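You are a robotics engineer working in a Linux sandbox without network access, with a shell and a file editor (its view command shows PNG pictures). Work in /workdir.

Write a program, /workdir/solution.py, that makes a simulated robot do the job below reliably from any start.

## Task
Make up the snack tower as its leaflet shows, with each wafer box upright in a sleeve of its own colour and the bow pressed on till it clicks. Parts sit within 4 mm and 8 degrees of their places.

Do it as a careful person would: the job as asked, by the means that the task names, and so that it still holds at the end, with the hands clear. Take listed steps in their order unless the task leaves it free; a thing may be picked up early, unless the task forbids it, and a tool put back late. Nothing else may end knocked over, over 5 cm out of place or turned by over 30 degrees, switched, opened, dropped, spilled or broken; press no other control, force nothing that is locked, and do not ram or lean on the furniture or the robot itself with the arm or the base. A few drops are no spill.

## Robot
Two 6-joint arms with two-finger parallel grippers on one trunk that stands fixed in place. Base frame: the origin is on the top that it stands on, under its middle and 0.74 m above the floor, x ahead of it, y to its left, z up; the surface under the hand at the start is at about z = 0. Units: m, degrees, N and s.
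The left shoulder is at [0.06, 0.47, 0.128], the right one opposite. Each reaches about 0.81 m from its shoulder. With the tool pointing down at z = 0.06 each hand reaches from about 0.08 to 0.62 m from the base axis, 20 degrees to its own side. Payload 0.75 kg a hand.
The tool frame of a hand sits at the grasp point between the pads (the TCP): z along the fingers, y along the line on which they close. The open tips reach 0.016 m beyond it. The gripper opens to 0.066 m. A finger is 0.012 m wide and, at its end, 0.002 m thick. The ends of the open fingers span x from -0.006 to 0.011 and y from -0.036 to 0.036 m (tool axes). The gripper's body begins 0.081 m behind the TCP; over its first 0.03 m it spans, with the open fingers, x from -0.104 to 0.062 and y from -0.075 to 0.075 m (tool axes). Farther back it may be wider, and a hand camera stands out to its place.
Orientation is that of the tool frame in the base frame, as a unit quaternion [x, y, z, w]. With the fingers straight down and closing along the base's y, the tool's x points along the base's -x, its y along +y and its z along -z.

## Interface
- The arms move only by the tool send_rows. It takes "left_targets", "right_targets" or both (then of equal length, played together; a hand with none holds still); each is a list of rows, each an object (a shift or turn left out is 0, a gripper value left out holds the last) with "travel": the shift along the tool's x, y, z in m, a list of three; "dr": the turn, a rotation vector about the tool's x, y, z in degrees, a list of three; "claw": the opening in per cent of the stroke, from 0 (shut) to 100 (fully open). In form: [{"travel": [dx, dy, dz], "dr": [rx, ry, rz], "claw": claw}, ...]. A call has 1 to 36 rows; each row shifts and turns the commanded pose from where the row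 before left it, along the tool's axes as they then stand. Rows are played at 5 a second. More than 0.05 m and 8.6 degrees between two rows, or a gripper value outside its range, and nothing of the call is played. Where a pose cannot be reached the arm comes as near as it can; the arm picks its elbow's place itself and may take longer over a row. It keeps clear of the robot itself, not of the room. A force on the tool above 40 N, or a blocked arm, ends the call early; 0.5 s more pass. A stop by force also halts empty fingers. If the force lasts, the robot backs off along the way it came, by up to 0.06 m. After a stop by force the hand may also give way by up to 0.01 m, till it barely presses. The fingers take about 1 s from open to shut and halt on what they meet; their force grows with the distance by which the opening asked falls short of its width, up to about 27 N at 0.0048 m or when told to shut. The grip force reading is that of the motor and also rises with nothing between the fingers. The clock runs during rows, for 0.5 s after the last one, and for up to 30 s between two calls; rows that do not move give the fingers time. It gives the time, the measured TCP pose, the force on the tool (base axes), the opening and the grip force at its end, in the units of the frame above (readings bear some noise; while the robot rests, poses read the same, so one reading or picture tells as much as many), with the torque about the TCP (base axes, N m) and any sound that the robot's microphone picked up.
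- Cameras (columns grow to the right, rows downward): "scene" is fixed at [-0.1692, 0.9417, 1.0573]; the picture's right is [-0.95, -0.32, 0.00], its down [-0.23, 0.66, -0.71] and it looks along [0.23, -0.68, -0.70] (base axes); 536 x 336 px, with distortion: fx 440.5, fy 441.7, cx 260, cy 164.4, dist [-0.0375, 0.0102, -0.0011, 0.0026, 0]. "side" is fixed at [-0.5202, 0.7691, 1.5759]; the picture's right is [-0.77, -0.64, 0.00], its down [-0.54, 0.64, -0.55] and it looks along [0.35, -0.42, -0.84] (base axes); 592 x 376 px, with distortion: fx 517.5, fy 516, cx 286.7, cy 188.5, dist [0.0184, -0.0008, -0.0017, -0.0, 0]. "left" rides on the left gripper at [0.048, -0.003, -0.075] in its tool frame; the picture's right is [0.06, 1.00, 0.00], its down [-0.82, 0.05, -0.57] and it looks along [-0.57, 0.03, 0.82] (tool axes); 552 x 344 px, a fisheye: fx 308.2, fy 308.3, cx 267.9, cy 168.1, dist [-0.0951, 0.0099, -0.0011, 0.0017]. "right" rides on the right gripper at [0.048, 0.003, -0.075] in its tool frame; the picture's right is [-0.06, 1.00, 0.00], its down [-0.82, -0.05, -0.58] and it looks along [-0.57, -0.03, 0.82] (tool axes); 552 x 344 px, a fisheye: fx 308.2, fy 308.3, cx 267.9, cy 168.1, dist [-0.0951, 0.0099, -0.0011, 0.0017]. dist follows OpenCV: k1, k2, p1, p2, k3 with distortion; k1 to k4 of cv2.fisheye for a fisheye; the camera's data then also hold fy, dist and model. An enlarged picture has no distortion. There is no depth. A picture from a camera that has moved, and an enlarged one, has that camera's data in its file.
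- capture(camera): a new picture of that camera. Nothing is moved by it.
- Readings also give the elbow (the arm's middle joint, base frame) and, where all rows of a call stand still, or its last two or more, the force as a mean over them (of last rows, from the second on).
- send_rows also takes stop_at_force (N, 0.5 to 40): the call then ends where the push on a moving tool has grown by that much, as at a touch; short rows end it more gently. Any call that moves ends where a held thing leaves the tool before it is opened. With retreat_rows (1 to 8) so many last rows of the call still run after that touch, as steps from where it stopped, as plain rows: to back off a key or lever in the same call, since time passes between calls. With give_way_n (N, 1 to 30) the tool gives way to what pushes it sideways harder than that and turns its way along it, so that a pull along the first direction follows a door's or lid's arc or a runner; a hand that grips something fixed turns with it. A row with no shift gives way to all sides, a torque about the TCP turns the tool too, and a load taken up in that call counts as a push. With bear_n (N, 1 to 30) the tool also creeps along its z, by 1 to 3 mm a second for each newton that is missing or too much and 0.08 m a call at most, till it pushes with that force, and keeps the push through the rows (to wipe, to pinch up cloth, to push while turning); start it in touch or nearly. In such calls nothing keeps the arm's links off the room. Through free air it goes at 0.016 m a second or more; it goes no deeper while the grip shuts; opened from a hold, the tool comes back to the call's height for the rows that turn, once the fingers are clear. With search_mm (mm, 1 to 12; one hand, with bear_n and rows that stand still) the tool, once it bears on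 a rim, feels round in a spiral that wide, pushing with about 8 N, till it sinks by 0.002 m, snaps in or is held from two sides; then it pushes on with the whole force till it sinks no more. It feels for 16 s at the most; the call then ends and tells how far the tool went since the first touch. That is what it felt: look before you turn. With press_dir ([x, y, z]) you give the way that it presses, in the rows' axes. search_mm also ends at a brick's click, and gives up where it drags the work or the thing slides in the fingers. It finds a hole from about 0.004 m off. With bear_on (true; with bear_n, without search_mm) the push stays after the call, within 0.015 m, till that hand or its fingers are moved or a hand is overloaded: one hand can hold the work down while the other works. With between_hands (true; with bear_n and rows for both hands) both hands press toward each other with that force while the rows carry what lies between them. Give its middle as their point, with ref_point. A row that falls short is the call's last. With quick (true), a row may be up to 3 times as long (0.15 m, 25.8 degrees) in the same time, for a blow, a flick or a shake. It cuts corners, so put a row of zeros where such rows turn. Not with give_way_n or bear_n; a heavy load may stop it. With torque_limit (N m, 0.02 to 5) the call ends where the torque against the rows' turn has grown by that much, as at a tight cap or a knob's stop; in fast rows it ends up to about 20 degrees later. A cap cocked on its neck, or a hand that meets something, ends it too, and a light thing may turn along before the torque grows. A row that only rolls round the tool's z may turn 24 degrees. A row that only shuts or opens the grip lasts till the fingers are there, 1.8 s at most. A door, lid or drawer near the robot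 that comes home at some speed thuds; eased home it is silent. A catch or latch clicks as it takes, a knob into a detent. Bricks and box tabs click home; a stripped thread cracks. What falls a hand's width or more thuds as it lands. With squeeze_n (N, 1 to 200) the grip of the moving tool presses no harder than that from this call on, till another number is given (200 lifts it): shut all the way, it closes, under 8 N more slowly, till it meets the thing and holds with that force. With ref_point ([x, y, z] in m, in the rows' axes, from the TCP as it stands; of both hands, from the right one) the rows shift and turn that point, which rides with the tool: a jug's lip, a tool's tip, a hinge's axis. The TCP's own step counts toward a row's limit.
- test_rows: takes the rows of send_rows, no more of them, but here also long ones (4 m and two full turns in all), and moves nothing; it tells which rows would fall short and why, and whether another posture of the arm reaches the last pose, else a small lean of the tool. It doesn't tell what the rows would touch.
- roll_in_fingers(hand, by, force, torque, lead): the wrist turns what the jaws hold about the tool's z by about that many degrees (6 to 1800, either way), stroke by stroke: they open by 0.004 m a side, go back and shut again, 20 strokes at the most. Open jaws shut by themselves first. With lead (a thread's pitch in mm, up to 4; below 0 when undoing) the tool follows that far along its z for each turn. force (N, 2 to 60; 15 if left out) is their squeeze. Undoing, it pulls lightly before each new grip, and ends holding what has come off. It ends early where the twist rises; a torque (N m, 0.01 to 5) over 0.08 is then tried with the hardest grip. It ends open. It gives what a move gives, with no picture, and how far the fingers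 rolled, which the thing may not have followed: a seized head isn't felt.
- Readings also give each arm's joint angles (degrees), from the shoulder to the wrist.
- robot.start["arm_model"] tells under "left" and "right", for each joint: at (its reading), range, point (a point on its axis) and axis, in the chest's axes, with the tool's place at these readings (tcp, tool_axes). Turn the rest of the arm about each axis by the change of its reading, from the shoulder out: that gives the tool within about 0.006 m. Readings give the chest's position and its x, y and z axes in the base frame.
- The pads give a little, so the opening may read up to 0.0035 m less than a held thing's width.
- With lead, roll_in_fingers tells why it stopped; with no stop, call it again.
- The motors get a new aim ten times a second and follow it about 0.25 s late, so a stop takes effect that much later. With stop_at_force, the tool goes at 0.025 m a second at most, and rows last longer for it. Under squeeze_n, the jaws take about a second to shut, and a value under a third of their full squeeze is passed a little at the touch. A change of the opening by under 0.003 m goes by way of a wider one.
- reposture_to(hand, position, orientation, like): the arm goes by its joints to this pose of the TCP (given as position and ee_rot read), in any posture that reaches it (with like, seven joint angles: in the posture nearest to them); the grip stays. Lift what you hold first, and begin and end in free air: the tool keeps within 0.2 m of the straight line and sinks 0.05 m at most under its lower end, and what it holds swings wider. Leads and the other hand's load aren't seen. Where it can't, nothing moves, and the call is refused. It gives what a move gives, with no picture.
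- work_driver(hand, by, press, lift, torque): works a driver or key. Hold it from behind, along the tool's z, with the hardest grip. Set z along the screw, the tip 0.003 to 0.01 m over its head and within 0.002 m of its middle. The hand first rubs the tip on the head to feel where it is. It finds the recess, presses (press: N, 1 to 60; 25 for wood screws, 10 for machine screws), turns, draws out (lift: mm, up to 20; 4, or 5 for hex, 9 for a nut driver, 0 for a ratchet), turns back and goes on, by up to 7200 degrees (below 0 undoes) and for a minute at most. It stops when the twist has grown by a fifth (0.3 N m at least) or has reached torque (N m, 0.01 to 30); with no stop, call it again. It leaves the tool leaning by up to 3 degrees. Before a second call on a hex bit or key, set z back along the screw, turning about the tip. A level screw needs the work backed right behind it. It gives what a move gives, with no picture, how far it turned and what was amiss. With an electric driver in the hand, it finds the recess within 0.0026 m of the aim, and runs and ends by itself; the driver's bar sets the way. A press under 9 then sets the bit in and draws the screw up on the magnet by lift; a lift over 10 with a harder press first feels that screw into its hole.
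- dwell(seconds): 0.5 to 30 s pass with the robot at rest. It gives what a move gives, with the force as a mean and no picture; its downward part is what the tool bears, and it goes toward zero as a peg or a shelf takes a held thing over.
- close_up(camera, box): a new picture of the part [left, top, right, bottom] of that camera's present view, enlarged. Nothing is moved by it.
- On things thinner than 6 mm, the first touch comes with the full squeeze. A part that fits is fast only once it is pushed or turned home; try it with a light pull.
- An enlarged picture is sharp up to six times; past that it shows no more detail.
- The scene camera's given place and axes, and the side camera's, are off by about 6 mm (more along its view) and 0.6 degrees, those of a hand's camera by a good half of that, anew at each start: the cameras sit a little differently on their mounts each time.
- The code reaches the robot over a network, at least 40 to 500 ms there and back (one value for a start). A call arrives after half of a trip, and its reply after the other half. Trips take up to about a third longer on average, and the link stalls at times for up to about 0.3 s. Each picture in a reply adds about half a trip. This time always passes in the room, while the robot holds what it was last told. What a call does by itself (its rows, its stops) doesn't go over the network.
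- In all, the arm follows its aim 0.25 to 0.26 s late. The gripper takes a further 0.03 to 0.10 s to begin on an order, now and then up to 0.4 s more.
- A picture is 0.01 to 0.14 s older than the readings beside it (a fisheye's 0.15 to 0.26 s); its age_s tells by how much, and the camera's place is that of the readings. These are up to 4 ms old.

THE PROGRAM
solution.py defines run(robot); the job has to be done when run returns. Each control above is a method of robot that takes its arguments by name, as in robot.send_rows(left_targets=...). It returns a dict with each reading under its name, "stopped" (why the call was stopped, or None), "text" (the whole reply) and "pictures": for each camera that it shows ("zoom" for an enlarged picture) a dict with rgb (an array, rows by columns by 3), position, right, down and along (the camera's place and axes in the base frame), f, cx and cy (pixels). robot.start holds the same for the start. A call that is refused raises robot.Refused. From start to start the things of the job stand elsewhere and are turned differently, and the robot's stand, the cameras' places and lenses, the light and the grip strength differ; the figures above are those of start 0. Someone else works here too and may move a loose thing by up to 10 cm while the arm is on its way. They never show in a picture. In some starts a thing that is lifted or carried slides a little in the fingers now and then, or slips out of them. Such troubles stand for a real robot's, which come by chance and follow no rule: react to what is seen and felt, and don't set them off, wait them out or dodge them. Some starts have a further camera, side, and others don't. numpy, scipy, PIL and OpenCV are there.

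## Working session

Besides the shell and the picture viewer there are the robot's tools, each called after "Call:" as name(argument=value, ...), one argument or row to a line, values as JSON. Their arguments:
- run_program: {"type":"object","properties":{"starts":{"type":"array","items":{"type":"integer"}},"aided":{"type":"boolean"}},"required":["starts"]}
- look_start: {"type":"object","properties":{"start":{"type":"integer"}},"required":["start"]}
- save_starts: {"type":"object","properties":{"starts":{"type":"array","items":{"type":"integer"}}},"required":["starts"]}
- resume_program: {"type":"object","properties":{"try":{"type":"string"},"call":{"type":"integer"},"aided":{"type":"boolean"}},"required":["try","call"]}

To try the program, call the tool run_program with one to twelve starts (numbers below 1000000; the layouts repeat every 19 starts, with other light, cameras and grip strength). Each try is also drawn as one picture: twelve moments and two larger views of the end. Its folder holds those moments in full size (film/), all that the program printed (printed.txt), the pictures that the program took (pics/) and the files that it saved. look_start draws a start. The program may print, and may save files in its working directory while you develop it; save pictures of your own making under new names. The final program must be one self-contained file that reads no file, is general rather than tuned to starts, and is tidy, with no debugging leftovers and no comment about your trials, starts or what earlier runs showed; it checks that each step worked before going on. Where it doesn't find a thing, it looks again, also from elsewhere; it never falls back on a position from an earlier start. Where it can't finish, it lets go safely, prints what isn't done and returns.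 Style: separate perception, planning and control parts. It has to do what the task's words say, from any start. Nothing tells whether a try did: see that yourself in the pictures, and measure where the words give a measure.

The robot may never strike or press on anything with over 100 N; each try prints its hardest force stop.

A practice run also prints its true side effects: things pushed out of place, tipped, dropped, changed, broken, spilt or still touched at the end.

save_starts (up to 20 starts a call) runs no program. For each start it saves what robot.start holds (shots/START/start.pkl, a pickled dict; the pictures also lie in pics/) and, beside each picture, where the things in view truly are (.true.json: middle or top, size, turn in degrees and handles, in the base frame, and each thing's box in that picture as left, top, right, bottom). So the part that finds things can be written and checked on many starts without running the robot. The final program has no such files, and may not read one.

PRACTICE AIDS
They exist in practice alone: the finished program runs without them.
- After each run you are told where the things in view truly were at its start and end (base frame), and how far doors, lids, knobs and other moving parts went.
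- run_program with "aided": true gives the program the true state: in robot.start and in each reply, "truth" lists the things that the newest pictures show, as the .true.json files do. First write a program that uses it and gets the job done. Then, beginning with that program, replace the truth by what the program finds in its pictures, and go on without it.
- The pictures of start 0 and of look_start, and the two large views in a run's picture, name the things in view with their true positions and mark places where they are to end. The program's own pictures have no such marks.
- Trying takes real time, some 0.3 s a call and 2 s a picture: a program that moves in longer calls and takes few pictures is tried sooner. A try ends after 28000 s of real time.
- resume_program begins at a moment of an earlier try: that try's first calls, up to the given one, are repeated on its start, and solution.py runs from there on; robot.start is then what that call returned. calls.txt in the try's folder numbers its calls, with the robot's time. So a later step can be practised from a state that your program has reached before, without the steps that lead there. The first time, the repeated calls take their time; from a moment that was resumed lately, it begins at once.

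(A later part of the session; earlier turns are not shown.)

```bash
cd /workdir; cat src/a_geometry.py src/b_kit.py src/c_robot.py
```

```text
import copy
import itertools
from contextlib import suppress
from dataclasses import dataclass, replace
from functools import cached_property

import cv2
import numpy as np
from scipy import ndimage
from scipy.optimize import least_squares
from scipy.sparse.csgraph import dijkstra
from scipy.spatial.distance import cdist
from scipy.spatial.transform import Rotation

# ======================================================================
# Geometry helpers
# ======================================================================

DEG = np.pi / 180
UP = np.array([0.0, 0.0, 1.0])


def rot_x(a):
    c, s = np.cos(a), np.sin(a)
    return np.array([[1, 0, 0], [0, c, -s], [0, s, c]])


def rot_y(a):
    c, s = np.cos(a), np.sin(a)
    return np.array([[c, 0, s], [0, 1, 0], [-s, 0, c]])


def rot_z(a):
    c, s = np.cos(a), np.sin(a)
    return np.array([[c, -s, 0], [s, c, 0], [0, 0, 1]])


def rot_exp(vector):
    return cv2.Rodrigues(np.array(vector, float))[0]


def rot_log(R):
    return Rotation.from_matrix(R).as_rotvec()


def pose(p=(0, 0, 0), R=None):
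    T = np.eye(4)
    T[:3, 3] = p
    if R is not None:
        T[:3, :3] = R
    return T


def inverse(T):
    return pose(-T[:3, :3].T @ T[:3, 3], T[:3, :3].T)


def apply(T, points):
    return np.asarray(points) @ T[:3, :3].T + T[:3, 3]


def nudged(T, step):
    """T shifted by step[:3] and turned about its own origin by step[3:], in the outer axes."""
    return pose(T[:3, 3] + step[:3], rot_exp(step[3:]) @ T[:3, :3])


def shifted(T, shift):
    return pose(T[:3, 3] + shift, T[:3, :3])


def levelled(T):
    return pose(T[:3, 3], rot_z(heading(T[:, 0])))


def step_between(A, B):
    return np.r_[B[:3, 3] - A[:3, 3], rot_log(B[:3, :3] @ A[:3, :3].T)]


def unit(v):
    v = np.asarray(v, float)
    return v / (np.linalg.norm(v, axis=-1, keepdims=True) + 1e-12)


def norm(v):
    return float(np.linalg.norm(v))


def heading(v):
    return float(np.arctan2(v[1], v[0]))


def wrapped(angle, period=2 * np.pi):
    return (angle + period / 2) % period - period / 2


def grid(*axes):
    return np.stack(np.meshgrid(*axes, indexing="ij"), -1).reshape(-1, len(axes))


def spread_over(half, spacing):
    """Middles of equal cells that cover -half to half."""
    count = max(2, round(2 * half / spacing))
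    return half * ((2 * np.arange(count) + 1) / count - 1)


def joined(pieces):
    return [np.concatenate(column) for column in zip(*pieces)]


def densified(polygon, count):
    return np.concatenate([np.linspace(a, b, count, endpoint=False) for a, b in zip(polygon, np.roll(polygon, -1, 0))])


def segment(a, b):
    """Sample points along a straight line, with its direction at each."""
    a, b = np.array(a, float), np.array(b, float)
    count = int(np.clip(norm(b - a) / 0.004, 1, 16))
    return a + np.outer((np.arange(count) + 0.5) / count, b - a), np.tile(unit(b - a), (count, 1))


def circle(radius, height):
    """Sample points along a level circle, with its direction at each."""
    a = np.linspace(0, 2 * np.pi, int(np.clip(radius / 0.0007, 12, 72)), endpoint=False)
    return np.c_[radius * np.cos(a), radius * np.sin(a), 0 * a + height], np.c_[-np.sin(a), np.cos(a), 0 * a]


# ======================================================================
# Models: the parts of the kit
# ======================================================================

GREEN, ORANGE, PURPLE, RED, PINK, GOLD, WOOD, BLACK, GREY, ANY = range(10)


@dataclass
class Solid:
    """A block or a cylinder of one colour; with a wall it is an open sleeve or ring."""

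    colour: int
    frame: np.ndarray
    half: np.ndarray
    round: bool = False
    wall: float = 0.0

    def moved(self, T):
        return replace(self, frame=T @ self.frame)

    @property
    def corners(self):
        """Points round the lower and then round the upper face."""
        a = np.linspace(0, 2 * np.pi, max(16, int(self.half[0] / 0.0015)), endpoint=False)
        ring = np.c_[np.cos(a), np.sin(a)] if self.round else [(1, 1), (-1, 1), (-1, -1), (1, -1)]
        return apply(self.frame, [(x, y, z) for z in (-1, 1) for x, y in ring] * self.half)

    def hit(self, eye, rays):
        """How far each ray runs before it meets the solid (inf where it misses)."""
        origin, rays = apply(inverse(self.frame), eye), rays @ self.frame[:3, :3] + 1e-12
        middle, spread = -origin[2] / rays[:, 2], self.half[2] / np.abs(rays[:, 2])
        enter, leave = self._crossing(origin, rays, self.half)
        enter, leave = np.maximum(enter, middle - spread), np.minimum(leave, middle + spread)
        if self.wall:
            hole_enter, hole_leave = self._crossing(origin, rays, self.half - self.wall)
            enter = np.where((hole_enter < enter) & (enter < hole_leave), hole_leave, enter)
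        return np.where((0 < enter) & (enter < leave), enter, np.inf)

    def _crossing(self, origin, rays, half):
        if self.round:
            a, b = (rays[:, :2] ** 2).sum(1), rays[:, :2] @ origin[:2]
            square = b * b - a * (origin[:2] @ origin[:2] - half[0] ** 2)
            root = np.sign(square) * np.sqrt(np.abs(square))
            return (-b - root) / a, (-b + root) / a
        middle, spread = -origin[:2] / rays[:, :2], half[:2] / np.abs(rays[:, :2])
        return (middle - spread).max(1), (middle + spread).min(1)

    def distance(self, points):
        """Signed distance of points from the solid, its hole taken as filled."""
        local = np.abs(apply(inverse(self.frame), points))
        if self.round:
            local = np.stack([np.hypot(local[..., 0], local[..., 1]), 0 * local[..., 1], local[..., 2]], -1)
        excess = local - self.half * [1, 1e3 if self.round else 1, 1]
        return np.linalg.norm(np.maximum(excess, 0), axis=-1) + np.minimum(excess.max(-1), 0)

    def edges(self, eye):
        """Points along the edges and the outline as seen from the eye, with the edges' directions."""
        x, y, z = self.half
        levels = [(0, z), (0, -z)] + ([(self.wall, z)] if self.wall else [])
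        if self.round:
            origin = apply(inverse(self.frame), eye)
            turn = np.arccos(min(0.9, x / (np.hypot(*origin[:2]) + 1e-9)))
            uprights = [(x * np.cos(a), x * np.sin(a)) for a in heading(origin) + np.array([-turn, turn])]
            pieces = [circle(x - inset, level) for inset, level in levels]
        else:
            signs = np.array([(1, 1), (-1, 1), (-1, -1), (1, -1), (1, 1)])
            uprights = signs[:4] * (x, y)
            pieces = [segment([*a * (x - inset, y - inset), level], [*b * (x - inset, y - inset), level])
                      for inset, level in levels for a, b in zip(signs, signs[1:])]
        pieces += [segment([*at, -z], [*at, z]) for at in uprights]
        points, directions = joined(pieces)
        return apply(self.frame, points), directions @ self.frame[:3, :3].T

    def patches(self):
        """Points spread over the outer faces, each with its outward normal scaled by its area."""
        spacing = min(0.025, np.sqrt(np.prod(np.sort(self.half)[1:])) / 2.6)
        ticks = [spread_over(h, spacing) for h in self.half]
        pieces = []
        for axis, sign in itertools.product([2] if self.round else range(3), (-1, 1)):
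            face = grid(*[[sign * self.half[i]] if i == axis else ticks[i] for i in range(3)])
            area = 4 * self.half.prod() / self.half[axis] / len(face)
            if self.round:
                face = face[np.hypot(face[:, 0], face[:, 1]) < self.half[0]]
            if axis < 2 or not self.wall:
                pieces.append((face, np.tile(sign * area * np.eye(3)[axis], (len(face), 1))))
        if self.round:
            angle, height = grid(np.arange(12) * 30 * DEG, ticks[2]).T
            outward = np.c_[np.cos(angle), np.sin(angle), 0 * angle]
            area = 4 * np.pi * self.half[0] * self.half[2] / len(angle)
            pieces.append((outward * self.half[0] + np.outer(height, UP), outward * area))
        points, normals = joined(pieces)
        return apply(self.frame, points), normals @ self.frame[:3, :3].T


def block(colour, size, bottom, top, at=(0, 0), yaw=0.0, wall=0.0):
    half = np.array([*size, top - bottom]) / 2
    return Solid(colour, pose([*at, (bottom + top) / 2], rot_z(yaw)), half, False, wall)


def cylinder(colour, diameter, bottom, top, at=(0, 0), wall=0.0):
    return replace(block(colour, (diameter, diameter), bottom, top, at, wall=wall), round=True)


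def cast(solids, eye, rays):
    """Distance and colour of what each ray meets first."""
    distances = np.array([solid.hit(eye, rays) for solid in solids])
    colours = np.array([solid.colour for solid in solids])[distances.argmin(0)]
    nearest = distances.min(0)
    return nearest, np.where(np.isfinite(nearest), colours, ANY)


class Shape:
    """A rigid body made of solids.

    marks are the solids whose colour gives it away, rests the orientations in which it can lie on the table,
    and period the turn about its own z after which it looks the same (0 for a round thing).
    """

    def __init__(self, name, solids, marks=None, rests=(), period=2 * np.pi):
        self.name, self.solids, self.period = name, solids, period
        self.rests, self.colour = [np.eye(3), *rests], solids[0].colour
        self.corners = np.concatenate([solid.corners for solid in solids])
        self.bottom, self.top = self.corners[:, 2].min(), self.corners[:, 2].max()
        patches = [(*s.patches(), s.colour) for s in marks or solids]
        self.points, self.normals, self.colours = joined([(p, n, np.full(len(p), c)) for p, n, c in patches])

    def at(self, T):
        return [solid.moved(T) for solid in self.solids]

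    def moved(self, T):
        """The same body, described in other axes."""
        other = copy.copy(self)
        other.solids, other.corners = self.at(T), apply(T, self.corners)
        other.points, other.normals = apply(T, self.points), self.normals @ T[:3, :3].T
        return other

    def resting(self, R, xy, ground):
        """The pose with the orientation R whose lowest point touches the ground."""
        return pose([*xy, ground - (self.corners @ R[2]).min()], R)


def around(radius, angle):
    return radius * np.cos(angle), radius * np.sin(angle)


BOARD_TOP = 0.009
DISC, SLEEVE_TOP, POST_TOP = 0.008, 0.0337, 0.1103
SLEEVES = [block((ORANGE, GREEN)[k % 2], (0.0235, 0.0518), DISC, SLEEVE_TOP, around(0.0644, a), a, 0.0027)
           for k, a in enumerate((30 + 60 * np.arange(6)) * DEG)]
POST = cylinder(PINK, 0.054, DISC, POST_TOP)
BASE = Shape("tower base", [cylinder(GOLD, 0.196, 0, DISC), POST, *SLEEVES], [POST, *SLEEVES])
PEG = Shape("peg", [block(WOOD, (0.0196, 0.0196), POST_TOP, 0.121), block(WOOD, (0.013, 0.013), 0.121, 0.127)])

TRAY, RING_TOP, KNOB_TOP, PIN_TOP = 0.005, 0.026, 0.063, 0.073
RINGS = [cylinder(PINK, 0.0299, TRAY, RING_TOP, around(0.047, a), 0.0023) for a in (45 + 90 * np.arange(4)) * DEG]
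KNOB = block(PINK, (0.0278, 0.0278), TRAY, KNOB_TOP)
TIER = Shape("upper tier", [KNOB, *RINGS, cylinder(GOLD, 0.156, 0, TRAY), cylinder(WOOD, 0.007, KNOB_TOP, PIN_TOP)],
             [KNOB, *RINGS], period=90 * DEG)

GREEN_BOX, ORANGE_BOX = (Shape(f"{name} box", [block(colour, (0.016, 0.044), -0.0475, 0.0475)], None,
                               [rot_y(90 * DEG), rot_x(90 * DEG)], np.pi)
                         for name, colour in (("green", GREEN), ("orange", ORANGE)))
TUBE = Shape("tube", [cylinder(PURPLE, 0.022, -0.038, 0.038)], None, [rot_y(90 * DEG)], 0)
STEM, LOOPS = cylinder(RED, 0.0215, 0, 0.025), cylinder(RED, 0.042, 0.021, 0.04)
BOW = Shape("bow", [cylinder(RED, 0.038, 0.025, 0.037), cylinder(RED, 0.029, 0.037, 0.046), STEM], None, [rot_y(70 * DEG)], 0)

PLANK = block(WOOD, (0.3, 0.64), 0, BOARD_TOP)
HOLDERS = ([block(WOOD, (0.029, 0.057), BOARD_TOP, 0.021, at, wall=0.005) for at in grid([-0.089, 0, 0.089], [0.19, 0.275])]
           + [cylinder(WOOD, 0.035, BOARD_TOP, 0.021, (-0.109 + 0.032 * (k % 2), -0.152 - 0.047 * k), 0.005)
              for k in range(4)])
BOARD = Shape("board", [PLANK, *HOLDERS], [PLANK])

CARD = pose(R=rot_y(-62 * DEG))
DRAWINGS = [solid.moved(CARD) for solid in (cylinder(GOLD, 0.104, 0, 0.0005, (0.068, -0.124)),
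                                            block(ORANGE, (0.04, 0.03), 0, 0.0005, (0.046, 0.044)),
                                            block(GREEN, (0.04, 0.02), 0, 0.0005, (0.045, 0.011)))]
LEAFLET = Shape("leaflet", [block(ANY, (0.3, 0.42), -0.17, 0, (0.15, 0)).moved(CARD), DRAWINGS[0]], DRAWINGS)


# ======================================================================
# Models: the robot
# ======================================================================

SIDES = {"left": 1, "right": -1}
UPPER_ARM, FOREARM, HAND = np.hypot(0.3, 0.06), 0.3, 0.2
ELBOW_BEND = np.arctan2(0.06, 0.3)
LOWEST = np.radians([-165, -98, 30, -165, 14, -165])
HIGHEST = np.radians([165, 66, 170, 165, 120, 165])
STROKE = 0.066

# Outline of one finger as its hand's camera sees it, from the inner base round the tip (y from the pad).
FINGER_OUTLINE = np.array([[-22.65, 6.15, -45], [-0.6, 0.1, 16], [9.7, 0.15, 16], [17.35, 19.95, -25],
                           [25, 30, -42], [22, 34, -62], [-20, 34, -66], [-24, 6, -62]]) / 1000


def shoulder(side):
    return np.array([0.06, 0.47 * SIDES[side], 0.128])


def arm_points(side, q):
    """Elbow, wrist and tool orientation at the joint angles q."""
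    turned = rot_z(q[0])
    forearm = turned @ rot_y(q[1] + q[2])
    elbow = shoulder(side) + turned @ rot_y(q[1] + ELBOW_BEND)[:, 2] * UPPER_ARM
    return elbow, elbow + forearm[:, 2] * FOREARM, forearm @ rot_z(q[3]) @ rot_y(q[4]) @ rot_z(q[5])


def tool_pose(side, q):
    _, wrist, R = arm_points(side, q)
    return pose(wrist + R[:, 2] * HAND, R)


def jacobian(side, q, tip=(0, 0, 0)):
    """How a point of the tool moves with each joint."""
    at = apply(tool_pose(side, q), tip)
    return np.array([apply(tool_pose(side, q + d), tip) - at for d in 1e-5 * np.eye(6)]).T / 1e-5


def joints_for(side, T):
    """Joint angles for a tool pose, elbow up; a pose out of reach gives the stretched arm."""
    wrist = T[:3, 3] - T[:3, 2] * HAND - shoulder(side)
    bend = np.arccos(np.clip((wrist @ wrist - UPPER_ARM ** 2 - FOREARM ** 2) / (2 * UPPER_ARM * FOREARM), -1, 1))
    lean = (np.arctan2(np.hypot(*wrist[:2]), wrist[2])
            - np.arctan2(FOREARM * np.sin(bend), UPPER_ARM + FOREARM * np.cos(bend)))
    M = (rot_z(heading(wrist)) @ rot_y(lean + bend)).T @ T[:3, :3]
    return np.array([heading(wrist), lean - ELBOW_BEND, bend + ELBOW_BEND, np.arctan2(M[1, 2], M[0, 2]),
                     np.arccos(np.clip(M[2, 2], -1, 1)), np.arctan2(M[2, 1], -M[2, 0])])


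def within_limits(q):
    return bool(np.all((LOWEST < q) & (q < HIGHEST)))


def pointing_down(yaw=0.0, tilt=0.0):
    """Fingers down and the camera looking along yaw; a negative tilt swings the fingertips that way."""
    return rot_z(yaw) @ np.diag([-1.0, 1.0, -1.0]) @ rot_y(tilt)


def finger_outlines(opening):
    return [(FINGER_OUTLINE + [0, opening / 2, 0]) * [1, sign, 1] for sign in (1, -1)]


def finger_points(opening):
    """Points on the outside of both fingers."""
    z = np.array([16, 10, 3, -5, -14, -24, -35, -45, -60])
    far, near = np.maximum(-0.6 - 0.361 * (16 - z), -24), 9.7 + 0.186 * (16 - z)
    thickness = np.interp(-z, [-16, 3, 25, 45], [2, 12, 20, 30])
    one = np.concatenate([np.c_[far + u * (near - far), v * thickness, z] for u, v in grid([0, 0.5, 1], [0, 1])]) / 1000
    return np.concatenate([(one + [0, opening / 2, 0]) * [1, sign, 1] for sign in (1, -1)])


def spanning(x, y, z):
    """A black block from its extents in millimetres."""
    low, high = np.array([x, y, z]).T / 1000
    return Solid(BLACK, pose((low + high) / 2), (high - low) / 2)


def lattice(solid, spacing):
    """Points all over the surface of a block."""
    points = grid(*[np.linspace(-1, 1, int(2 * half / spacing) + 2) for half in solid.half])
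    return apply(solid.frame, points[np.abs(points).max(1) == 1] * solid.half)


HAND_BLOCKS = [spanning((-20, 18), (-75, 75), (-88, -64)), spanning((-39, 62), (-23, 23), (-92, -69)),
               spanning((-113, -39), (-23, 23), (-134, -92)), spanning((-39, 25), (-35, 35), (-230, -90))]
HAND_POINTS = np.concatenate([lattice(solid, 0.028) for solid in HAND_BLOCKS])
ROBOT_STAND = [cylinder(BLACK, 0.108, 0, 0.07), cylinder(BLACK, 0.05, 0, 0.8)] + [
    cylinder(BLACK, diameter, 0, height, shoulder(side)[:2])
    for side in SIDES for diameter, height in ((0.2, 0.015), (0.12, 0.16))]
# The space round an arm's foot that the robot will not let its hand enter: the radius every 15 degrees, and the height.
FOOT_RADII, FOOT_HEIGHT = np.array([111, 116, 122, 119, 114, 105, 114, 120, 123]) / 1000, 0.09


def foot_gap(side, points):
    """The room between some points and that space; since nothing solid is there, an overlap counts for less."""
    x, y, z = (points - shoulder(side) * [1, 1, 0]).T
    radii = np.interp(np.abs(np.arctan2(y, x)) / (15 * DEG), np.arange(len(FOOT_RADII)), FOOT_RADII)
    gap = np.maximum(np.hypot(x, y) - radii, z - FOOT_HEIGHT).min()
    return max(gap, 0.4 * gap)


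def arm_solids(side, q, opening):
    """The hand, the fingers and the forearm as obstacles."""
    fingers = [spanning((-12, 16), sorted([sign * 500 * opening, sign * (500 * opening + 16)]), (-64, 16)) for sign in (1, -1)]
    elbow, wrist, _ = arm_points(side, q)
    forearm = cylinder(BLACK, 0.08, 0, FOREARM).moved(pose(elbow, rot_z(q[0]) @ rot_y(q[1] + q[2])))
    return [solid.moved(tool_pose(side, q)) for solid in HAND_BLOCKS + fingers] + [forearm]
```

```bash
cd /workdir; cat src/g_planning.py
```

```text
# ======================================================================
# Planning: clearances, routes, viewpoints and grasps
# ======================================================================

PAD = np.array([0.004, 0.0, 0.006])
SIGHT_LINE = rot_y(-18 * DEG)
LONGEST_REACH = 0.59
TOUCHING = -0.005


class Room:
    """The solids that an arm has to keep clear of, besides the table."""

    def __init__(self, solids):
        self.solids = solids + ROBOT_STAND
        self.low, self.high = np.array([(s.corners.min(0), s.corners.max(0)) for s in self.solids]).transpose(1, 0, 2)

    def gap(self, points, margins, enough=0.03):
        """The least room that the points have beyond their margins; more than `enough` is not told apart."""
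        reach = (margins + enough)[:, None]
        least = min(enough, (points[:, 2] - margins).min())
        inside = np.all((points + reach > self.low[:, None]) & (points - reach < self.high[:, None]), axis=2)
        for index in np.flatnonzero(inside.any(1)):
            near = inside[index]
            least = min(least, (self.solids[index].distance(points[near]) - margins[near]).min())
        return least

    def clearance(self, side, q, opening, load=None):
        """The room round an arm at the joints q; load holds points of a held thing in the tool's axes."""
        elbow, wrist, R = arm_points(side, q)
        tool = pose(wrist + R[:, 2] * HAND, R)
        fingers, hand = apply(tool, finger_points(opening)), apply(tool, HAND_POINTS)
        groups = [(fingers, 0.001), (hand, 0.008), (np.linspace(wrist, (elbow + wrist) / 2, 5), 0.04)]
        if load is not None:
            groups.append((apply(tool, load), 0.001))
        gap = self.gap(*joined([(points, np.full(len(points), margin)) for points, margin in groups]))
        return min(gap, foot_gap(side, fingers), foot_gap(side, hand) + 0.004)

    def admits(self, side, tool, opening):
        q = joints_for(side, tool)
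        return q[2] > LOWEST[2] - 6 * DEG and self.clearance(side, q, opening) > TOUCHING

    def in_sight(self, eye, points):
        """Which of the points nothing hides from the eye."""
        return cast(self.solids, eye, unit(points - eye))[0] > np.linalg.norm(points - eye, axis=1) - 0.002


def resting_place(side):
    return pose([0.25, 0.45 * SIDES[side], 0.3], pointing_down())


def strain(q):
    """A cost for joint angles near their limits; infinite beyond them."""
    if not within_limits(q):
        return np.inf
    return float(np.sum(np.maximum(0, 1 - np.minimum(q - LOWEST, HIGHEST - q) / (25 * DEG)) ** 2))


def raised(side, T, height):
    """The pose lifted to at least this height, and drawn toward the shoulder as far as that needs."""
    T = shifted(T, UP * max(0, height - T[2, 3]))
    wrist = T[:3, 3] - T[:3, 2] * HAND - shoulder(side)
    reach = np.sqrt(max(0.01, LONGEST_REACH ** 2 - wrist[2] ** 2))
    return shifted(T, np.r_[wrist[:2] * min(0, reach / norm(wrist[:2]) - 1), 0])


def straight(side, A, B, length=0.02):
    """Joint angles along the straight line from one pose to another."""
    step = step_between(A, B)
    count = int(np.ceil(max(norm(step[:3]) / length, norm(step[3:]) / (4 * DEG), 1)))
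    return [joints_for(side, nudged(A, step * share)) for share in np.arange(1, count + 1) / count]


def joint_steps(side, a, b, length=0.04, turn=7 * DEG):
    """Even steps from joints a to joints b, each short enough for one row."""
    probes = [tool_pose(side, q) for q in np.linspace(a, b, 7)]
    steps = [step_between(A, B) for A, B in zip(probes, probes[1:])]
    count = max(np.abs(b - a).max() / (1.5 * turn), *(6 * max(norm(s[:3]) / length, norm(s[3:]) / turn) for s in steps))
    return list(np.linspace(a, b, int(count) + 2)[1:])


def route(side, q, goal, room, opening, load=None):
    """A short path to a tool pose that keeps its distance and crosses the table high up; None if there is none."""
    ends = np.array([q, joints_for(side, goal)])
    tools = [tool_pose(side, end) for end in ends]
    needs = [min(0.008, room.clearance(side, end, opening, load) - 0.002) for end in ends]
    if needs[1] < TOUCHING - 0.002:
        return None

    def safe(joints):
        at = tool_pose(side, joints)[:2, 3]
        need = min(0.02, *(least + 0.2 * norm(at - T[:2, 3]) for least, T in zip(needs, tools)))
        return room.clearance(side, joints, opening, load) > need

    random = np.random.default_rng(0)
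    stops = [joints_for(side, raised(side, T, T[2, 3] + rise)) for T in tools for rise in np.arange(0.03, 0.26, 0.04)]
    stops += [end + random.normal([0, -0.25, 0, 0, 0, 0], 0.2) * size for end in ends for size in np.linspace(0.3, 1.3, 30)]
    rest = joints_for(side, resting_place(side))
    stops += [end + (rest - end) * random.uniform(0, 1, 6) for end in ends for _ in range(15)] + [rest]
    nodes = np.array([*ends, *(stop for stop in stops if within_limits(stop) and safe(stop))])
    poses = np.array([tool_pose(side, node) for node in nodes])
    lowest = np.array([apply(T, finger_points(opening) if load is None else load)[:, 2].min() for T in poses])
    low = np.clip((0.13 - np.minimum.outer(lowest, lowest)) / 0.04, 0, 1)
    cost = (cdist(poses[:, :3, 3], poses[:, :3, 3]) + 0.1 * cdist(nodes, nodes) + 0.02
            + 5 * low * cdist(poses[:, :2, 3], poses[:, :2, 3]))
    checked = {}
    for _ in range(400):
        after, chain = dijkstra(cost, indices=1, return_predecessors=True)[1], [0]
        while chain[-1] > -1 and chain[-1] != 1:
            chain.append(after[chain[-1]])
        if chain[-1] < 0:
            break
        legs = list(zip(chain, chain[1:]))
        for a, b in legs:
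            if (a, b) not in checked:
                checked[a, b] = all(map(safe, random.permutation(joint_steps(side, nodes[a], nodes[b], 0.015))))
            if not checked[a, b]:
                cost[a, b] = cost[b, a] = np.inf
                break
        else:
            return [step for a, b in legs for step in joint_steps(side, nodes[a], nodes[b])]
    return None


def sighting_pose(mount, target, distance, elevation, azimuth, roll):
    """The tool pose at which the camera sees the target just above the fingertips, looking along azimuth."""
    R = pointing_down(azimuth, elevation - 90 * DEG) @ rot_z(roll)
    return pose(target - R[:, 2] * distance - R @ SIGHT_LINE.T @ mount[:3, 3], R @ SIGHT_LINE.T)


def viewpoints(camera, q, groups, room, distances, elevations, avoid):
    """Tool poses that aim the camera at the first group of points and show all groups, the best first.

    They look from another side than the eyes in `avoid`.
    """
    side, target, points, options = camera.side, groups[0].mean(0), np.concatenate(groups), []
    cuts = np.cumsum([len(group) for group in groups])[:-1]
    for distance, elevation, azimuth in grid(distances, np.radians(elevations), np.arange(0, 360, 22.5) * DEG):
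        toward = rot_z(azimuth) @ rot_y(elevation)[:, 0]
        poses = [sighting_pose(camera.mount, target, distance, elevation, azimuth, roll * DEG) for roll in range(0, 360, 45)]
        poses = [(T, joints) for T in poses for joints in [joints_for(side, T)] if within_limits(joints)]
        in_sight = room.in_sight(target - toward * distance, points) if poses else None
        nearness = max([unit(target - eye) @ toward for eye in avoid], default=0)
        for T, joints in poses:
            shown = np.prod([part.mean() + 0.01 for part in np.split(in_sight & camera.shows(T, points), cuts)])
            effort = strain(joints) + 0.4 * np.abs(joints - q).max() + 0.5 * abs(joints[3])
            options.append((effort - 3 * np.log(shown) + 6 * max(0, nearness - 0.5) + 10 * distance, T, joints))
    options.sort(key=lambda option: option[0])
    return (T for _, T, joints in options if room.clearance(side, joints, STROKE) > 0.022)


def outlook(camera, q, points, need, room, random):
    """A tool pose from which the camera shows the points that need it most, and how well it shows each."""
    side, options = camera.side, []
    chance = need * (np.linalg.norm(points - shoulder(side), axis=1) < 0.65)
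    for target in random.choice(points, 250, p=chance / chance.sum()):
        angles = random.uniform([50 * DEG, -np.pi, -np.pi], [85 * DEG, np.pi, np.pi])
        T = sighting_pose(camera.mount, target, random.uniform(0.27, 0.38), *angles)
        joints = joints_for(side, T)
        if within_limits(joints):
            distance = np.linalg.norm(points - apply(T, camera.mount[:3, 3]), axis=1)
            shown = camera.shows(T, points) * np.minimum(1, 0.36 / distance) ** 3
            options.append((need @ shown / (3 + strain(joints) + 0.3 * np.abs(joints - q).max()), T, joints, shown))
    for _, T, joints, shown in sorted(options, key=lambda option: -option[0]):
        if room.clearance(side, joints, STROKE) > 0.02:
            return T, shown
    return None, np.zeros(len(points))


@dataclass(eq=False)
class Grip:
    """A way to hold a part: the tool's pose in the part's axes, and the width between the pads (0 for a push)."""

    tool: np.ndarray
    width: float
    cost: float
    play: float = 0.016

    @property
    def opening(self):
        return min(STROKE, self.width + self.play)

    @property
    def release(self):
        return self.width + 0.008


def grips(width, spin, heights, leans, cost=0.0, shyness=(0,)):
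    """Grips across the part's axis; a shy one stays that far short, so that the fingertips clear the table."""
    found = []
    for height, lean, shy in grid(heights, np.radians(leans), shyness):
        R = pointing_down(spin * DEG, lean)
        awkward = min(lean ** 2, 0.7 + 10 * abs(height))
        found.append(Grip(pose(UP * height - R @ (PAD + UP * shy), R), width, cost + awkward + 100 * shy))
    return found


def cramped(choice, offsets):
    """The same grips with barely open fingers and off the part's middle, for parts that stand in a tight place."""
    return [Grip(grip.tool @ pose([offset, 0, 0]), grip.width, grip.cost + 2, 0.009) for grip in choice for offset in offsets]


def pushes(shape):
    """Places for the fingertips behind either end of a lying part, with the back of a finger toward it."""
    return [Grip(pose(UP * height - R @ [0.0045, 0, 0.013], R), 0.0, 0.0)
            for height, spin, flip in grid([shape.bottom - 0.026, shape.top + 0.026], range(0, 180, 10), [90, -90])
            for R in [rot_z(spin * DEG) @ rot_x(flip * DEG)]]


@dataclass
class Grips:
    """The grips with which a part is fitted to the tower, stood up from lying, laid elsewhere, and pushed."""

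    fitting: list
    standing: list = ()
    laying: list = ()
    pushing: list = ()


STEEP, SQUARE, SHY = (-65, -55, -45, 45, 55, 65), (-120, -90, -65, 65, 90, 120), (0, 0.003, 0.006)
ALONG = np.array([-1, -0.5, 0, 0.5, 1])
BOX_GRIPS = Grips(grips(0.016, 90, [0.0345], [-4, 4, 11]) + grips(0.044, 0, [0.0345], [-14, -7, 0, 8, 16], 0.3),
                  grips(0.016, 90, [0.03, 0.015], STEEP) + grips(0.044, 0, [0.03, 0.015], STEEP, 0, SHY)
                  + cramped(grips(0.016, 90, [0.041], [-25, -10, 10, 25]), (-0.015, 0.015))
                  + cramped(grips(0.044, 0, [0.041], [-25, -10, 10, 25]), (-0.003, 0.003)),
                  grips(0.016, 90, 0.032 * ALONG, SQUARE) + grips(0.044, 0, 0.032 * ALONG, SQUARE, 0, SHY),
                  pushes(GREEN_BOX))
GRIPS = {
    GREEN_BOX: BOX_GRIPS,
    ORANGE_BOX: BOX_GRIPS,
    TUBE: Grips(grips(0.022, 0, [0.027], [-9, 0], 0, (0, 0.004)) + grips(0.022, 0, [0.027], [-17, 7], 0.25, (0, 0.004)),
                grips(0.022, 0, [0.022, 0.01], STEEP, 0, SHY) + cramped(grips(0.022, 0, [0.031], [-30, -15, 15, 30]), [0]),
                grips(0.022, 0, 0.024 * ALONG, SQUARE, 0, SHY), pushes(TUBE)),
    TIER: Grips(grips(0.0278, 0, [0.048], [-27, -18, -9, 0, 9, 18, 27])),
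    BOW: Grips(grips(0.04, 0, [0.03], [-24, -16, -8, 0, 8, 16, 24]),
               grips(0.04, 0, [0.03], STEEP), grips(0.04, 0, [0.03], SQUARE)),
}


@dataclass
class Move:
    """One arm takes a thing, which it regards as standing at `start`, and puts it at `goal`."""

    side: str
    thing: Thing
    grip: Grip
    start: np.ndarray
    goal: np.ndarray
    cost: float


def turns(shape, T):
    """The poses in which the shape looks the same as at T, with its upper end kept."""
    if not shape.period and abs(T[2, 2]) < 0.9:
        T = T @ pose(R=rot_z(heading(T[2, :2])))
    return [T @ pose(R=rot_z(angle)) for angle in np.arange(0, 2 * np.pi - 1e-6, shape.period or 15 * DEG)]


def best_hold(side, grip, poses, room, opening, rises, least):
    """Of these poses of a part, the one at which the arm has it easiest in this grip; with the cost.

    The arm must also reach the pose raised by each of `rises`, and have `least` room at the first.
    """
    options = []
    for T in poses:
        tool = T @ grip.tool
        if abs(tool[2, 1]) < 0.4 and tool[2, 2] < -0.3:
            joints = [joints_for(side, shifted(tool, UP * rise)) for rise in rises]
            cost = max(map(strain, joints)) + 1.5 * (1 + tool[2, 2]) + 8 * tool[2, 1] ** 2 + 0.2 * abs(joints[0][3])
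            options.append((cost, T, joints[0]))
    best = np.inf, None
    for cost, T, joints in sorted(options, key=lambda option: option[0]):
        if cost >= best[0]:
            break
        gap = room.clearance(side, joints, opening)
        if gap > least and cost + 2 * np.exp(-gap / 0.005) < best[0]:
            best = cost + 2 * np.exp(-gap / 0.005), T
    return best


def pick_options(thing, choice, room, least):
    """All moves that get hold of the thing with one of the chosen grips; their goals are still open."""
    holds = [(side, grip, *best_hold(side, grip, turns(thing.shape, thing.pose), room, grip.opening, (0, 0.04), least))
             for side in SIDES for grip in choice]
    return sorted((Move(side, thing, grip, T, None, cost + grip.cost) for side, grip, cost, T in holds if T is not None),
                  key=lambda move: move.cost)


def completed(picks, goals, room, rises, least):
    """The cheapest way to end one of the picks at one of the goal poses, or None."""
    best, known = None, {}
    for pick in picks:
        if best and pick.cost >= best.cost:
            break
        key = pick.side, pick.grip
        if key not in known:
            poses = [T for goal in goals for T in turns(pick.thing.shape, goal)]
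            known[key] = best_hold(pick.side, pick.grip, poses, room, pick.grip.release, rises, least)
        cost, T = known[key]
        if T is not None and (best is None or pick.cost + cost < best.cost):
            best = replace(pick, goal=T, cost=pick.cost + cost)
    return best


def passable(move, others):
    """Whether the arm finds a way to carry the thing past the others and the other arm at rest."""
    idle = next(side for side in SIDES if side != move.side)
    room = Room(solids_of(others) + arm_solids(idle, joints_for(idle, resting_place(idle)), STROKE))
    start, goal = (shifted(T @ move.grip.tool, UP * 0.03) for T in (move.start, move.goal))
    load = apply(inverse(move.grip.tool), np.concatenate([move.thing.shape.corners, move.thing.shape.points]))
    return route(move.side, joints_for(move.side, start), goal, room, move.grip.width, load) is not None


def plan_fitting(loose, seats, rises, things, least):
    """The best move that takes one of the loose things straight to one of the seats, or None."""
    room = Room(solids_of(things))
    picks = [move for thing in loose for move in pick_options(thing, GRIPS[thing.shape].fitting, room, least)]
    return completed(sorted(picks, key=lambda move: move.cost), seats, room, rises, least)


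def good_spots(thing, room, ground, radius, sides, reach):
    """Some roomy spots near the thing that lie within `reach` of one of the shoulders; the best first."""
    spots = ground[ground[:, 3] > radius, :3]
    free = distance_from(room.solids, spots + UP * 0.06)
    far = np.min([np.linalg.norm(spots - shoulder(side), axis=1) for side in sides], axis=0)
    cost = np.linalg.norm(spots - thing.middle, axis=1) + 5 * np.maximum(0, far - reach) + 6 * np.maximum(0, 0.1 - free)
    chosen = []
    for index in np.argsort(cost):
        apart = all(norm(spots[index] - other) > 0.05 for other in chosen)
        if len(chosen) < 8 and apart and free[index] > max(0.05, radius + 0.01):
            chosen.append(spots[index])
    return chosen


def plan_standing(thing, seats, rises, things, ground, least):
    """A move that stands the thing on a spot from which it can then be fitted, or failing that on any spot."""
    others = [other for other in things if other is not thing]
    room, shape, fallback = Room(solids_of(others)), thing.shape, None
    picks = pick_options(thing, [*GRIPS[shape].fitting, *GRIPS[shape].standing], Room(solids_of(things)), least)
    onward = [side for side in SIDES
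              if completed([Move(side, thing, grip, None, None, 0) for grip in GRIPS[shape].fitting], seats, room, rises, least)]
    if not picks or not onward:
        return None
    for spot in (good_spots(thing, room, ground, 0.03, onward, 0.5)
                 + good_spots(thing, room, ground, 0.03, [picks[0].side], 0.42)):
        goals = [shape.resting(rot_z(yaw), spot[:2], spot[2]) for yaw in np.arange(0, shape.period or 0.1, 22.5 * DEG)]
        move = completed(picks, goals, room, (0, 0.03), 0.008)
        if move and passable(move, others):
            stood = Thing(shape, move.goal)
            if plan_fitting([stood], seats, rises, others + [stood], least):
                return move
            fallback = fallback or move
    return fallback if thing.lying else None


def plan_laying(thing, things, ground, least):
    """A move that lays a lying thing where there is room to stand it up, its upper end away from the shoulder."""
    others = [other for other in things if other is not thing]
    room, shape = Room(solids_of(others)), thing.shape
    picks = pick_options(thing, GRIPS[shape].laying, Room(solids_of(things)), least)
    for spot in good_spots(thing, room, ground, 0.052, [picks[0].side], 0.42) if picks else []:
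        away = heading(spot - shoulder(picks[0].side))
        goals = [shape.resting(rot_z(away - heading(R[:, 2]) + turn) @ R, spot[:2], spot[2])
                 for R in shape.rests[1:] for turn in np.radians([-90, -60, -30, 0, 30, 60, 90])]
        move = completed(picks, goals, room, (0.001, 0.03), 0)
        if move:
            laid = Thing(shape, move.goal)
            onward = pick_options(laid, GRIPS[shape].standing, Room(solids_of(others + [laid])), least)
            if onward and onward[0].cost < 3.5 and passable(move, others):
                return move
    return None


def plan_pushing(thing, things, ground, least):
    """A push that slides a lying thing along its length to where the fingers can get round it, or None."""
    others = [other for other in things if other is not thing]
    room, shape, choice = Room(solids_of(others)), thing.shape, GRIPS[thing.shape]
    for push in pick_options(thing, choice.pushing, Room(solids_of(things)), least)[:12]:
        along = -np.sign(push.grip.tool[2, 3]) * unit(push.start[:3, 2] * [1, 1, 0])
        for length in (0.04, 0.06, 0.08, 0.1):
            pushed = Thing(shape, shifted(push.start, along * length))
            points = apply(pushed.pose, np.concatenate([shape.corners, shape.points])) + UP * 0.004
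            if (room.gap(points, np.zeros(len(points))) < 0 or cdist([pushed.middle], ground[:, :3]).min() > 0.075
                    or best_hold(push.side, push.grip, [pushed.pose], room, push.grip.opening, (0, 0.03), least)[1] is None):
                break
            if len(pick_options(pushed, choice.standing + choice.laying, Room(solids_of(others + [pushed])), 0)) > 7:
                return replace(push, goal=pushed.pose)
    return None


def places_to_set_down(side, thing, grip, origin, things, ground):
    """Poses on the ground for a thing that is in the fingers: where it stood, and then nearby."""
    room, shape = Room(solids_of(things)), thing.shape
    choices = [turns(shape, origin)]
    for R in shape.rests:
        radius = np.linalg.norm((shape.corners @ R.T)[:, :2], axis=1).max() + 0.003
        choices += [[T for yaw in np.arange(0, 360, 22.5) * DEG
                     for T in turns(shape, shape.resting(rot_z(yaw) @ R, spot[:2], spot[2]))]
                    for spot in good_spots(thing, room, ground, radius, [side], 0.42)]
    places = (best_hold(side, grip, poses, room, grip.release, (0.001, 0.03), -0.002)[1] for poses in choices)
    return (place for place in places if place is not None)
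```

```bash
cd /workdir; cat src/h_arm.py src/i_world.py
```

```text
# ======================================================================
# Control: one arm, with its sag and the play in its joints
# ======================================================================

FRICTION = np.radians([0.25, 0.9, 0.6, 0.25, 0.25, 0.25])
AT_REST = np.radians([0.05, 0.07, 0.08, 0.15, 0.12, 0.35])
LEFT_ALONE = np.radians([0.17, 0.14, 0.14, 0.22, 0.15, 0.4])
LIFTING, STEERING = [1, 2], [3, 4]
STILL = {"travel": [0.0, 0.0, 0.0]}
# A change of the opening by this much tells that the held part slides in the fingers.
SLIDING = 0.0008


def rows_along(poses):
    """Rows that take the commanded pose through these poses."""
    steps = [inverse(a) @ b for a, b in zip(poses, poses[1:])]
    return [{"travel": T[:3, 3].tolist(), "dr": np.degrees(rot_log(T[:3, :3])).tolist()} for T in steps]


class Arm:
    """Moves one arm. Paths are given in true joint angles; `aim` is what the robot was last told."""

    def __init__(self, robot, side, sounds):
        self.robot, self.side, self.sounds = robot, side, sounds
        self.take(robot.start)
        self.eye = HandEye(side, inverse(tool_pose(side, self.read)) @ camera_pose(robot.start["pictures"][side]))
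        self.aim, self.trim, self.load = self.read, np.zeros((2, 6)), None

    def take(self, reply):
        """Keeps the readings; the TCP's position reads finer than the joint angles and refines them."""
        mirror = -SIDES[self.side]
        self.posture = [float(angle) for angle in reply[f"{self.side}_joint angles"]]
        q = np.radians(self.posture)[[0, 1, 3, 4, 5, 6]] * [mirror, 1, 1, mirror, 1, mirror]
        J, error = jacobian(self.side, q), reply[f"{self.side}_position"] - tool_pose(self.side, q)[:3, 3]
        self.read = q + J.T @ np.linalg.solve(J @ J.T + 0.1 ** 2 * np.eye(3), error)
        self.opening = reply[f"{self.side}_gripper_width"]
        self.sounds.add(str(reply.get("heard")))

    @property
    def clicked(self):
        return any("snap" in sound or "click" in sound for sound in self.sounds)

    @property
    def joints(self):
        return self.read + self.eye.offsets

    @property
    def tool(self):
        return tool_pose(self.side, self.joints)

    def lead(self, q, way):
        """How far the aim must lie from the joints for them to stand at q, arriving in the given directions."""
        reach = np.hypot(*(arm_points(self.side, q)[1] - shoulder(self.side))[:2])
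        sag = np.radians([0, 2.9 * reach, 0.35, 0, 0, 0])
        return way * FRICTION - sag + self.trim[0] * (1 - way) / 2 + self.trim[1] * (1 + way) / 2

    def send(self, rows, **options):
        try:
            reply = self.robot.send_rows(**{f"{self.side}_targets": rows}, **options)
        except self.robot.Refused as refusal:
            raise Trouble(f"the {self.side} arm refused a move: {refusal}") from refusal
        self.take(reply)
        if reply["stopped"]:
            self.aim = self.read
            raise Trouble(f"the {self.side} arm stopped: {reply['stopped']}")

    def aim_at(self, *stops):
        """Takes the aim through some joint angles."""
        aims = [self.aim]
        for stop in stops:
            aims += joint_steps(self.side, aims[-1], stop, 0.048, 8.3 * DEG)
        rows = rows_along([tool_pose(self.side, aim) for aim in aims]) + [STILL] * (2 if len(aims) > 4 else 1)
        for first in range(0, len(rows), 36):
            self.send(rows[first:first + 36])
        self.aim = aims[-1]

    def follow(self, path, free=True):
        """Goes through a list of joint angles; in free air it learns from where the joints come to rest."""
        stops, last = [], self.read
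        for q in np.array(path) - self.eye.offsets:
            way = np.sign(q - last) * (np.abs(q - last) > (AT_REST if free else LEFT_ALONE))
            last = np.where(way, q, last)
            stops.append(last + self.lead(last, way))
        self.aim_at(*stops)
        error = self.aim - self.read - self.lead(self.read, way)
        if free and np.abs(error).max() < 2 * DEG:
            self.trim = np.clip(self.trim + error * (0.1 * np.abs(way) + 0.35 * np.array([way < 0, way > 0])), -DEG, DEG)

    def relax(self):
        """Takes back the push on whatever the hand has met."""
        self.follow([self.joints], free=False)

    def settle(self, goal, tip=(0, 0, 0), tolerance=0.001, tries=8):
        """Repeats small moves till a point of the tool lies over its place."""
        for attempt in range(tries):
            miss = apply(self.tool, tip) - apply(goal, tip)
            if norm(miss[:2]) < tolerance and abs(miss[2]) < 0.0025 and norm(step_between(self.tool, goal)[3:]) < DEG:
                return
            if attempt > 1 and norm(miss) > 0.01:
                self.rise(0.03)
                raise Trouble(f"the {self.side} hand is held up")
            self.follow(straight(self.side, self.tool, goal))

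    def lower(self, goal, step, beyond=0.0, lag=0.0045, tip=(0, 0, 0), rim=np.inf):
        """Sinks step by step to a goal's height, and gives what is left of the way.

        It ends early at a click, where it is held up, or where the held part slides. The wrist steers the tip over
        its place till it passes the rim, which is that high above the goal.
        """
        start, planned, opening = self.tool, self.joints, self.opening
        way = np.sign(joints_for(self.side, shifted(start, -UP * 0.015)) - planned)
        depth, down, ahead, pauses = start[2, 3] - goal[2, 3] + beyond, 0.0, 0.0, 0
        self.sounds.clear()
        while down < depth and not self.clicked and abs(self.opening - opening) < SLIDING:
            miss = apply(goal, tip) - apply(self.tool, tip)
            above, aside = -miss[2] - rim, norm(miss[:2])
            if 0.001 < above < 0.007 and aside > (0.001 if pauses < 6 else 0.002):
                pauses += 1
            else:
                down = min(depth, down + step)
            q = joints_for(self.side, shifted(start, -UP * down))
            aim, planned = self.aim + q - planned, q
            aim[LIFTING] = (q - self.eye.offsets + self.lead(q, way))[LIFTING]
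            if above > -0.003:
                aim[STEERING] += 0.6 * np.linalg.solve(jacobian(self.side, q, tip)[:2, STEERING], miss[:2])
            self.aim_at(aim)
            behind = self.tool[2, 3] - (start[2, 3] - down)
            ahead = max(ahead, -behind - 0.0025)
            if behind + ahead > lag or pauses > 8:
                break
        return self.tool[2, 3] - goal[2, 3]

    def rise(self, height):
        """Goes straight up, by that height or as far as it reaches."""
        path = straight(self.side, self.tool, shifted(self.tool, UP * height), 0.008)
        self.follow([q for q in path if q[2] > LOWEST[2] - 6 * DEG] or [self.joints], free=False)

    def set_fingers(self, opening, **options):
        self.send([{**STILL, "claw": float(100 * min(1, opening / STROKE))}, STILL], **options)

    def synchronise(self):
        """Tells the robot the aim outright, since its own drifts over many rows and is unknown after a stop."""
        T = tool_pose(self.side, self.aim)
        with suppress(self.robot.Refused):
            self.take(self.robot.reposture_to(hand=self.side, position=T[:3, 3].tolist(), like=self.posture,
                                              orientation=Rotation.from_matrix(T[:3, :3]).as_quat().tolist()))
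            self.trim = np.zeros((2, 6))

    def shoot(self):
        reply = self.robot.capture(camera=self.side)
        self.sounds.add(str(reply.get("heard")))
        return Shot(reply["pictures"][self.side], self.read, self.opening)

    def look(self):
        return self.eye.view(self.shoot())

    @property
    def solids(self):
        return arm_solids(self.side, self.joints, self.opening)


# ======================================================================
# Perception: what is known of the tower and the table
# ======================================================================

HOVER = 0.014
LOW_THINGS = block(ANY, (1.0, 1.3), 0, 0.14, (0.3, 0))
FAR_THINGS = block(ANY, (0.4, 0.7), 0, 0.28, (0.7, 0))


@dataclass(eq=False)
class Seat:
    """A part's place on its host; it is entered straight down over the depth."""

    shape: Shape
    host: Thing
    local: np.ndarray
    depth: float
    filled: bool = False

    @property
    def pose(self):
        return self.host.pose @ self.local

    @property
    def rises(self):
        return 0.002, self.depth + HOVER / 2

    def miss(self, T):
        """How far a part at T is from sitting here, in metres and radians; it cannot truly be too deep."""
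        local = inverse(self.pose) @ T
        turn = abs(wrapped(heading(local[:, 0]), self.shape.period)) if self.shape.period else 0.0
        return norm([*local[:2, 3], max(local[2, 3], -0.4 * local[2, 3])]), max(turn, np.arccos(min(1, local[2, 2])))


def seat_in(socket, shape, host):
    return Seat(shape, host, socket.frame @ pose(UP * (shape.top - socket.half[2])), 2 * socket.half[2])


class World:
    """The tower with its seats in the leaflet's order, the loose parts and the things around them."""

    def __init__(self):
        self.base, self.tier = Thing(BASE, np.eye(4)), Thing(TIER, np.eye(4))
        self.steps = [
            [seat_in(sleeve, GREEN_BOX if sleeve.colour == GREEN else ORANGE_BOX, self.base) for sleeve in SLEEVES],
            [Seat(TIER, self.base, pose(UP * POST_TOP), PEG.top - POST_TOP)],
            [Seat(BOW, self.tier, pose(UP * KNOB_TOP), PIN_TOP - KNOB_TOP)],
            [seat_in(ring, TUBE, self.tier) for ring in RINGS],
        ]
        self.seats, self.tier_seat = sum(self.steps, []), self.steps[1][0]
        self.loose, self.board, self.leaflet, self.ground = [], None, None, None

    @property
    def open_seats(self):
        """The empty seats of the first step that is not finished."""
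        return next(filter(None, ([seat for seat in step if not seat.filled] for step in self.steps)), [])

    @property
    def placed(self):
        return {seat: self.tier if seat is self.tier_seat else Thing(seat.shape, seat.pose)
                for seat in self.seats if seat.filled}

    @property
    def tower(self):
        return [self.base, Thing(PEG, self.base.pose), *self.placed.values()]

    @property
    def things(self):
        return [*self.tower, *filter(None, (self.board, self.leaflet)), *self.loose] if self.board else []

    @property
    def tower_top(self):
        return max(solid.corners[:, 2].max() for solid in solids_of(self.tower))

    @property
    def unsure(self):
        """The space that things may take up while it is not known where they are."""
        tower = [cylinder(ANY, 0.3, 0, self.tower_top, self.base.pose[:2, 3])] if self.board else []
        return [LOW_THINGS] + tower + [FAR_THINGS] * (self.leaflet is None)

    def missing(self, shape):
        """How many parts of this shape are neither on the tower nor known to lie about."""
        return (sum(seat.shape is shape and not seat.filled for seat in self.seats)
                - sum(thing.shape is shape for thing in self.loose))

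    def grounded(self, thing):
        """The thing set on the board or the table, if it seems to be near that."""
        ground = BOARD_TOP * (PLANK.distance(apply(inverse(self.board.pose), thing.pose[:3, 3]) * [1, 1, 0]) < 0.001)
        T = levelled(thing.pose) if thing.pose[2, 2] > 0.998 else thing.pose
        T = thing.shape.resting(T[:3, :3], T[:2, 3], ground)
        return replace(thing, pose=T) if -0.006 < T[2, 3] - thing.pose[2, 3] < 0.008 else thing

    def shift_tower(self, host, T):
        """Takes a new pose of the base or the tier, and moves the other one along."""
        change = T @ np.linalg.inv(host.pose)
        self.base.pose, self.tier.pose = change @ self.base.pose, change @ self.tier.pose

    def sight_host(self, host, view, hidden_by=()):
        """The pose of the base or the tier as this view shows it, or None."""
        others = solids_of(thing for thing in self.tower if thing is not host) + list(hidden_by)
        fit = fit_edges(shape_edges(host.shape, others), host.pose, [view], doubt(0.004, 2, 0.002, 0.5),
                        (12, 8, 5, 3, 2), levelled(host.pose))
        return fit.pose if fit.quality > (0.36 if fit.samples > 60 else 0.5) and fit.samples > 24 else None

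    def follow_host(self, host, view, hidden_by):
        """Moves the tower to where this view shows it, and tells whether it does."""
        seen = self.sight_host(host, view, hidden_by)
        if seen is not None:
            self.shift_tower(host, seen)
        return seen is not None

    def find_tower(self, views):
        """Finds the tower as built so far, which may have been moved."""
        solids = [solid.moved(inverse(self.base.pose)) for thing in self.tower if thing.shape is not PEG
                  for solid in thing.solids]
        whole = Shape("tower", solids, [solid for solid in solids if solid.colour not in (GOLD, WOOD)])
        x, y, yaw = *self.base.pose[:2, 3], heading(self.base.pose[:, 0])
        views, near = nearest_views(views, self.base.middle), np.arange(-0.12, 0.121, 0.015)

        def fit_from(T):
            return fit_edges(shape_edges(whole), T, views, doubt(0.005, 4, 0.0003, 0.1), (10, 6, 3, 2))

        fit = fit_from(pose([x, y, BOARD_TOP], rot_z(yaw)))
        poses = level_poses(x + near, y + near, BOARD_TOP, yaw + np.radians([-40, -20, 0, 20, 40]))
        poses = ranked(whole, poses, views) if fit.quality < 0.3 else []
        for _ in range(4):
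            if fit.quality < 0.3:
                start = climb(whole, poses[0], views, doubt(0.008, 8, 0, 0))[0]
                fit = max(fit, fit_from(start), key=lambda fit: fit.quality)
                poses = poses[np.linalg.norm(poses[:, :3, 3] - poses[0, :3, 3], axis=1) > 0.03]
        if fit.quality < 0.2:
            raise Trouble("the tower does not show")
        self.shift_tower(self.base, fit.pose)

    def review_tower(self, views):
        """Finds the tower, and empties the seats whose parts do not show; the bow is fast once it has clicked."""
        self.find_tower(views)
        for seat, thing in self.placed.items():
            others = [other for other in self.tower if norm(other.pose - thing.pose) > 1e-9]
            seat.filled = seat.shape is BOW or open_match(thing, nearest_views(views, thing.middle), others) > -0.4

    def take_stock(self, views):
        """Brings all that is known up to date with views of the whole table."""
        self.review_tower(views)
        for view in views:
            view.explain(solids_of(self.tower))
        self.board, leaflet = Thing(BOARD, find_board(views, self.base).pose), find_leaflet(views)
        self.leaflet = Thing(LEAFLET, leaflet.pose) if leaflet.quality > 0.35 else self.leaflet
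        kept = [confirm(thing, nearest_views(views, thing.middle), self.things, 0.0007) for thing in self.loose]
        self.loose = [self.grounded(thing) for thing in kept if thing]
        for view in views:
            view.explain(solids_of(self.loose))
        for seat in self.open_seats:
            showing = nearest_views(views, seat.pose[:3, 3])
            thing = self.missing(seat.shape) and confirm(Thing(seat.shape, seat.pose), showing, self.things, 0.005)
            if thing:
                if seat.shape is BOW or not self.accept(seat, thing.pose):
                    self.loose.append(thing)
                for view in views:
                    view.explain(thing.solids)
        for shape in GRIPS:
            self.loose += map(self.grounded, find_parts(shape, self.missing(shape), views, self.things))
        near = np.arange(-0.14, 0.141, 0.008)
        tower = self.base.pose[0, 3] + near, self.base.pose[1, 3] + near, np.arange(0.025, self.tower_top, 0.012)
        for shape in {seat.shape for seat in self.open_seats}:
            self.loose += find_parts(shape, self.missing(shape), views, self.things, tower, tumbled_poses)
        self.ground = level_ground(views, self.board, [thing for thing in self.loose if not thing.lying])

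    def accept(self, seat, T):
        """Counts a seat as filled if a part at T sits in it."""
        distance, angle = seat.miss(T)
        seat.filled = distance < 0.005 and angle < 8 * DEG
        if seat.filled and seat is self.tier_seat:
            self.tier.pose = T
        return seat.filled

    def leads(self, views):
        """Places where the colour of a missing part shows."""
        places = [seed for shape in GRIPS if self.missing(shape) for seed in seeds(shape.colour, views)[:4]]
        return np.reshape(places, (-1, 3))
```

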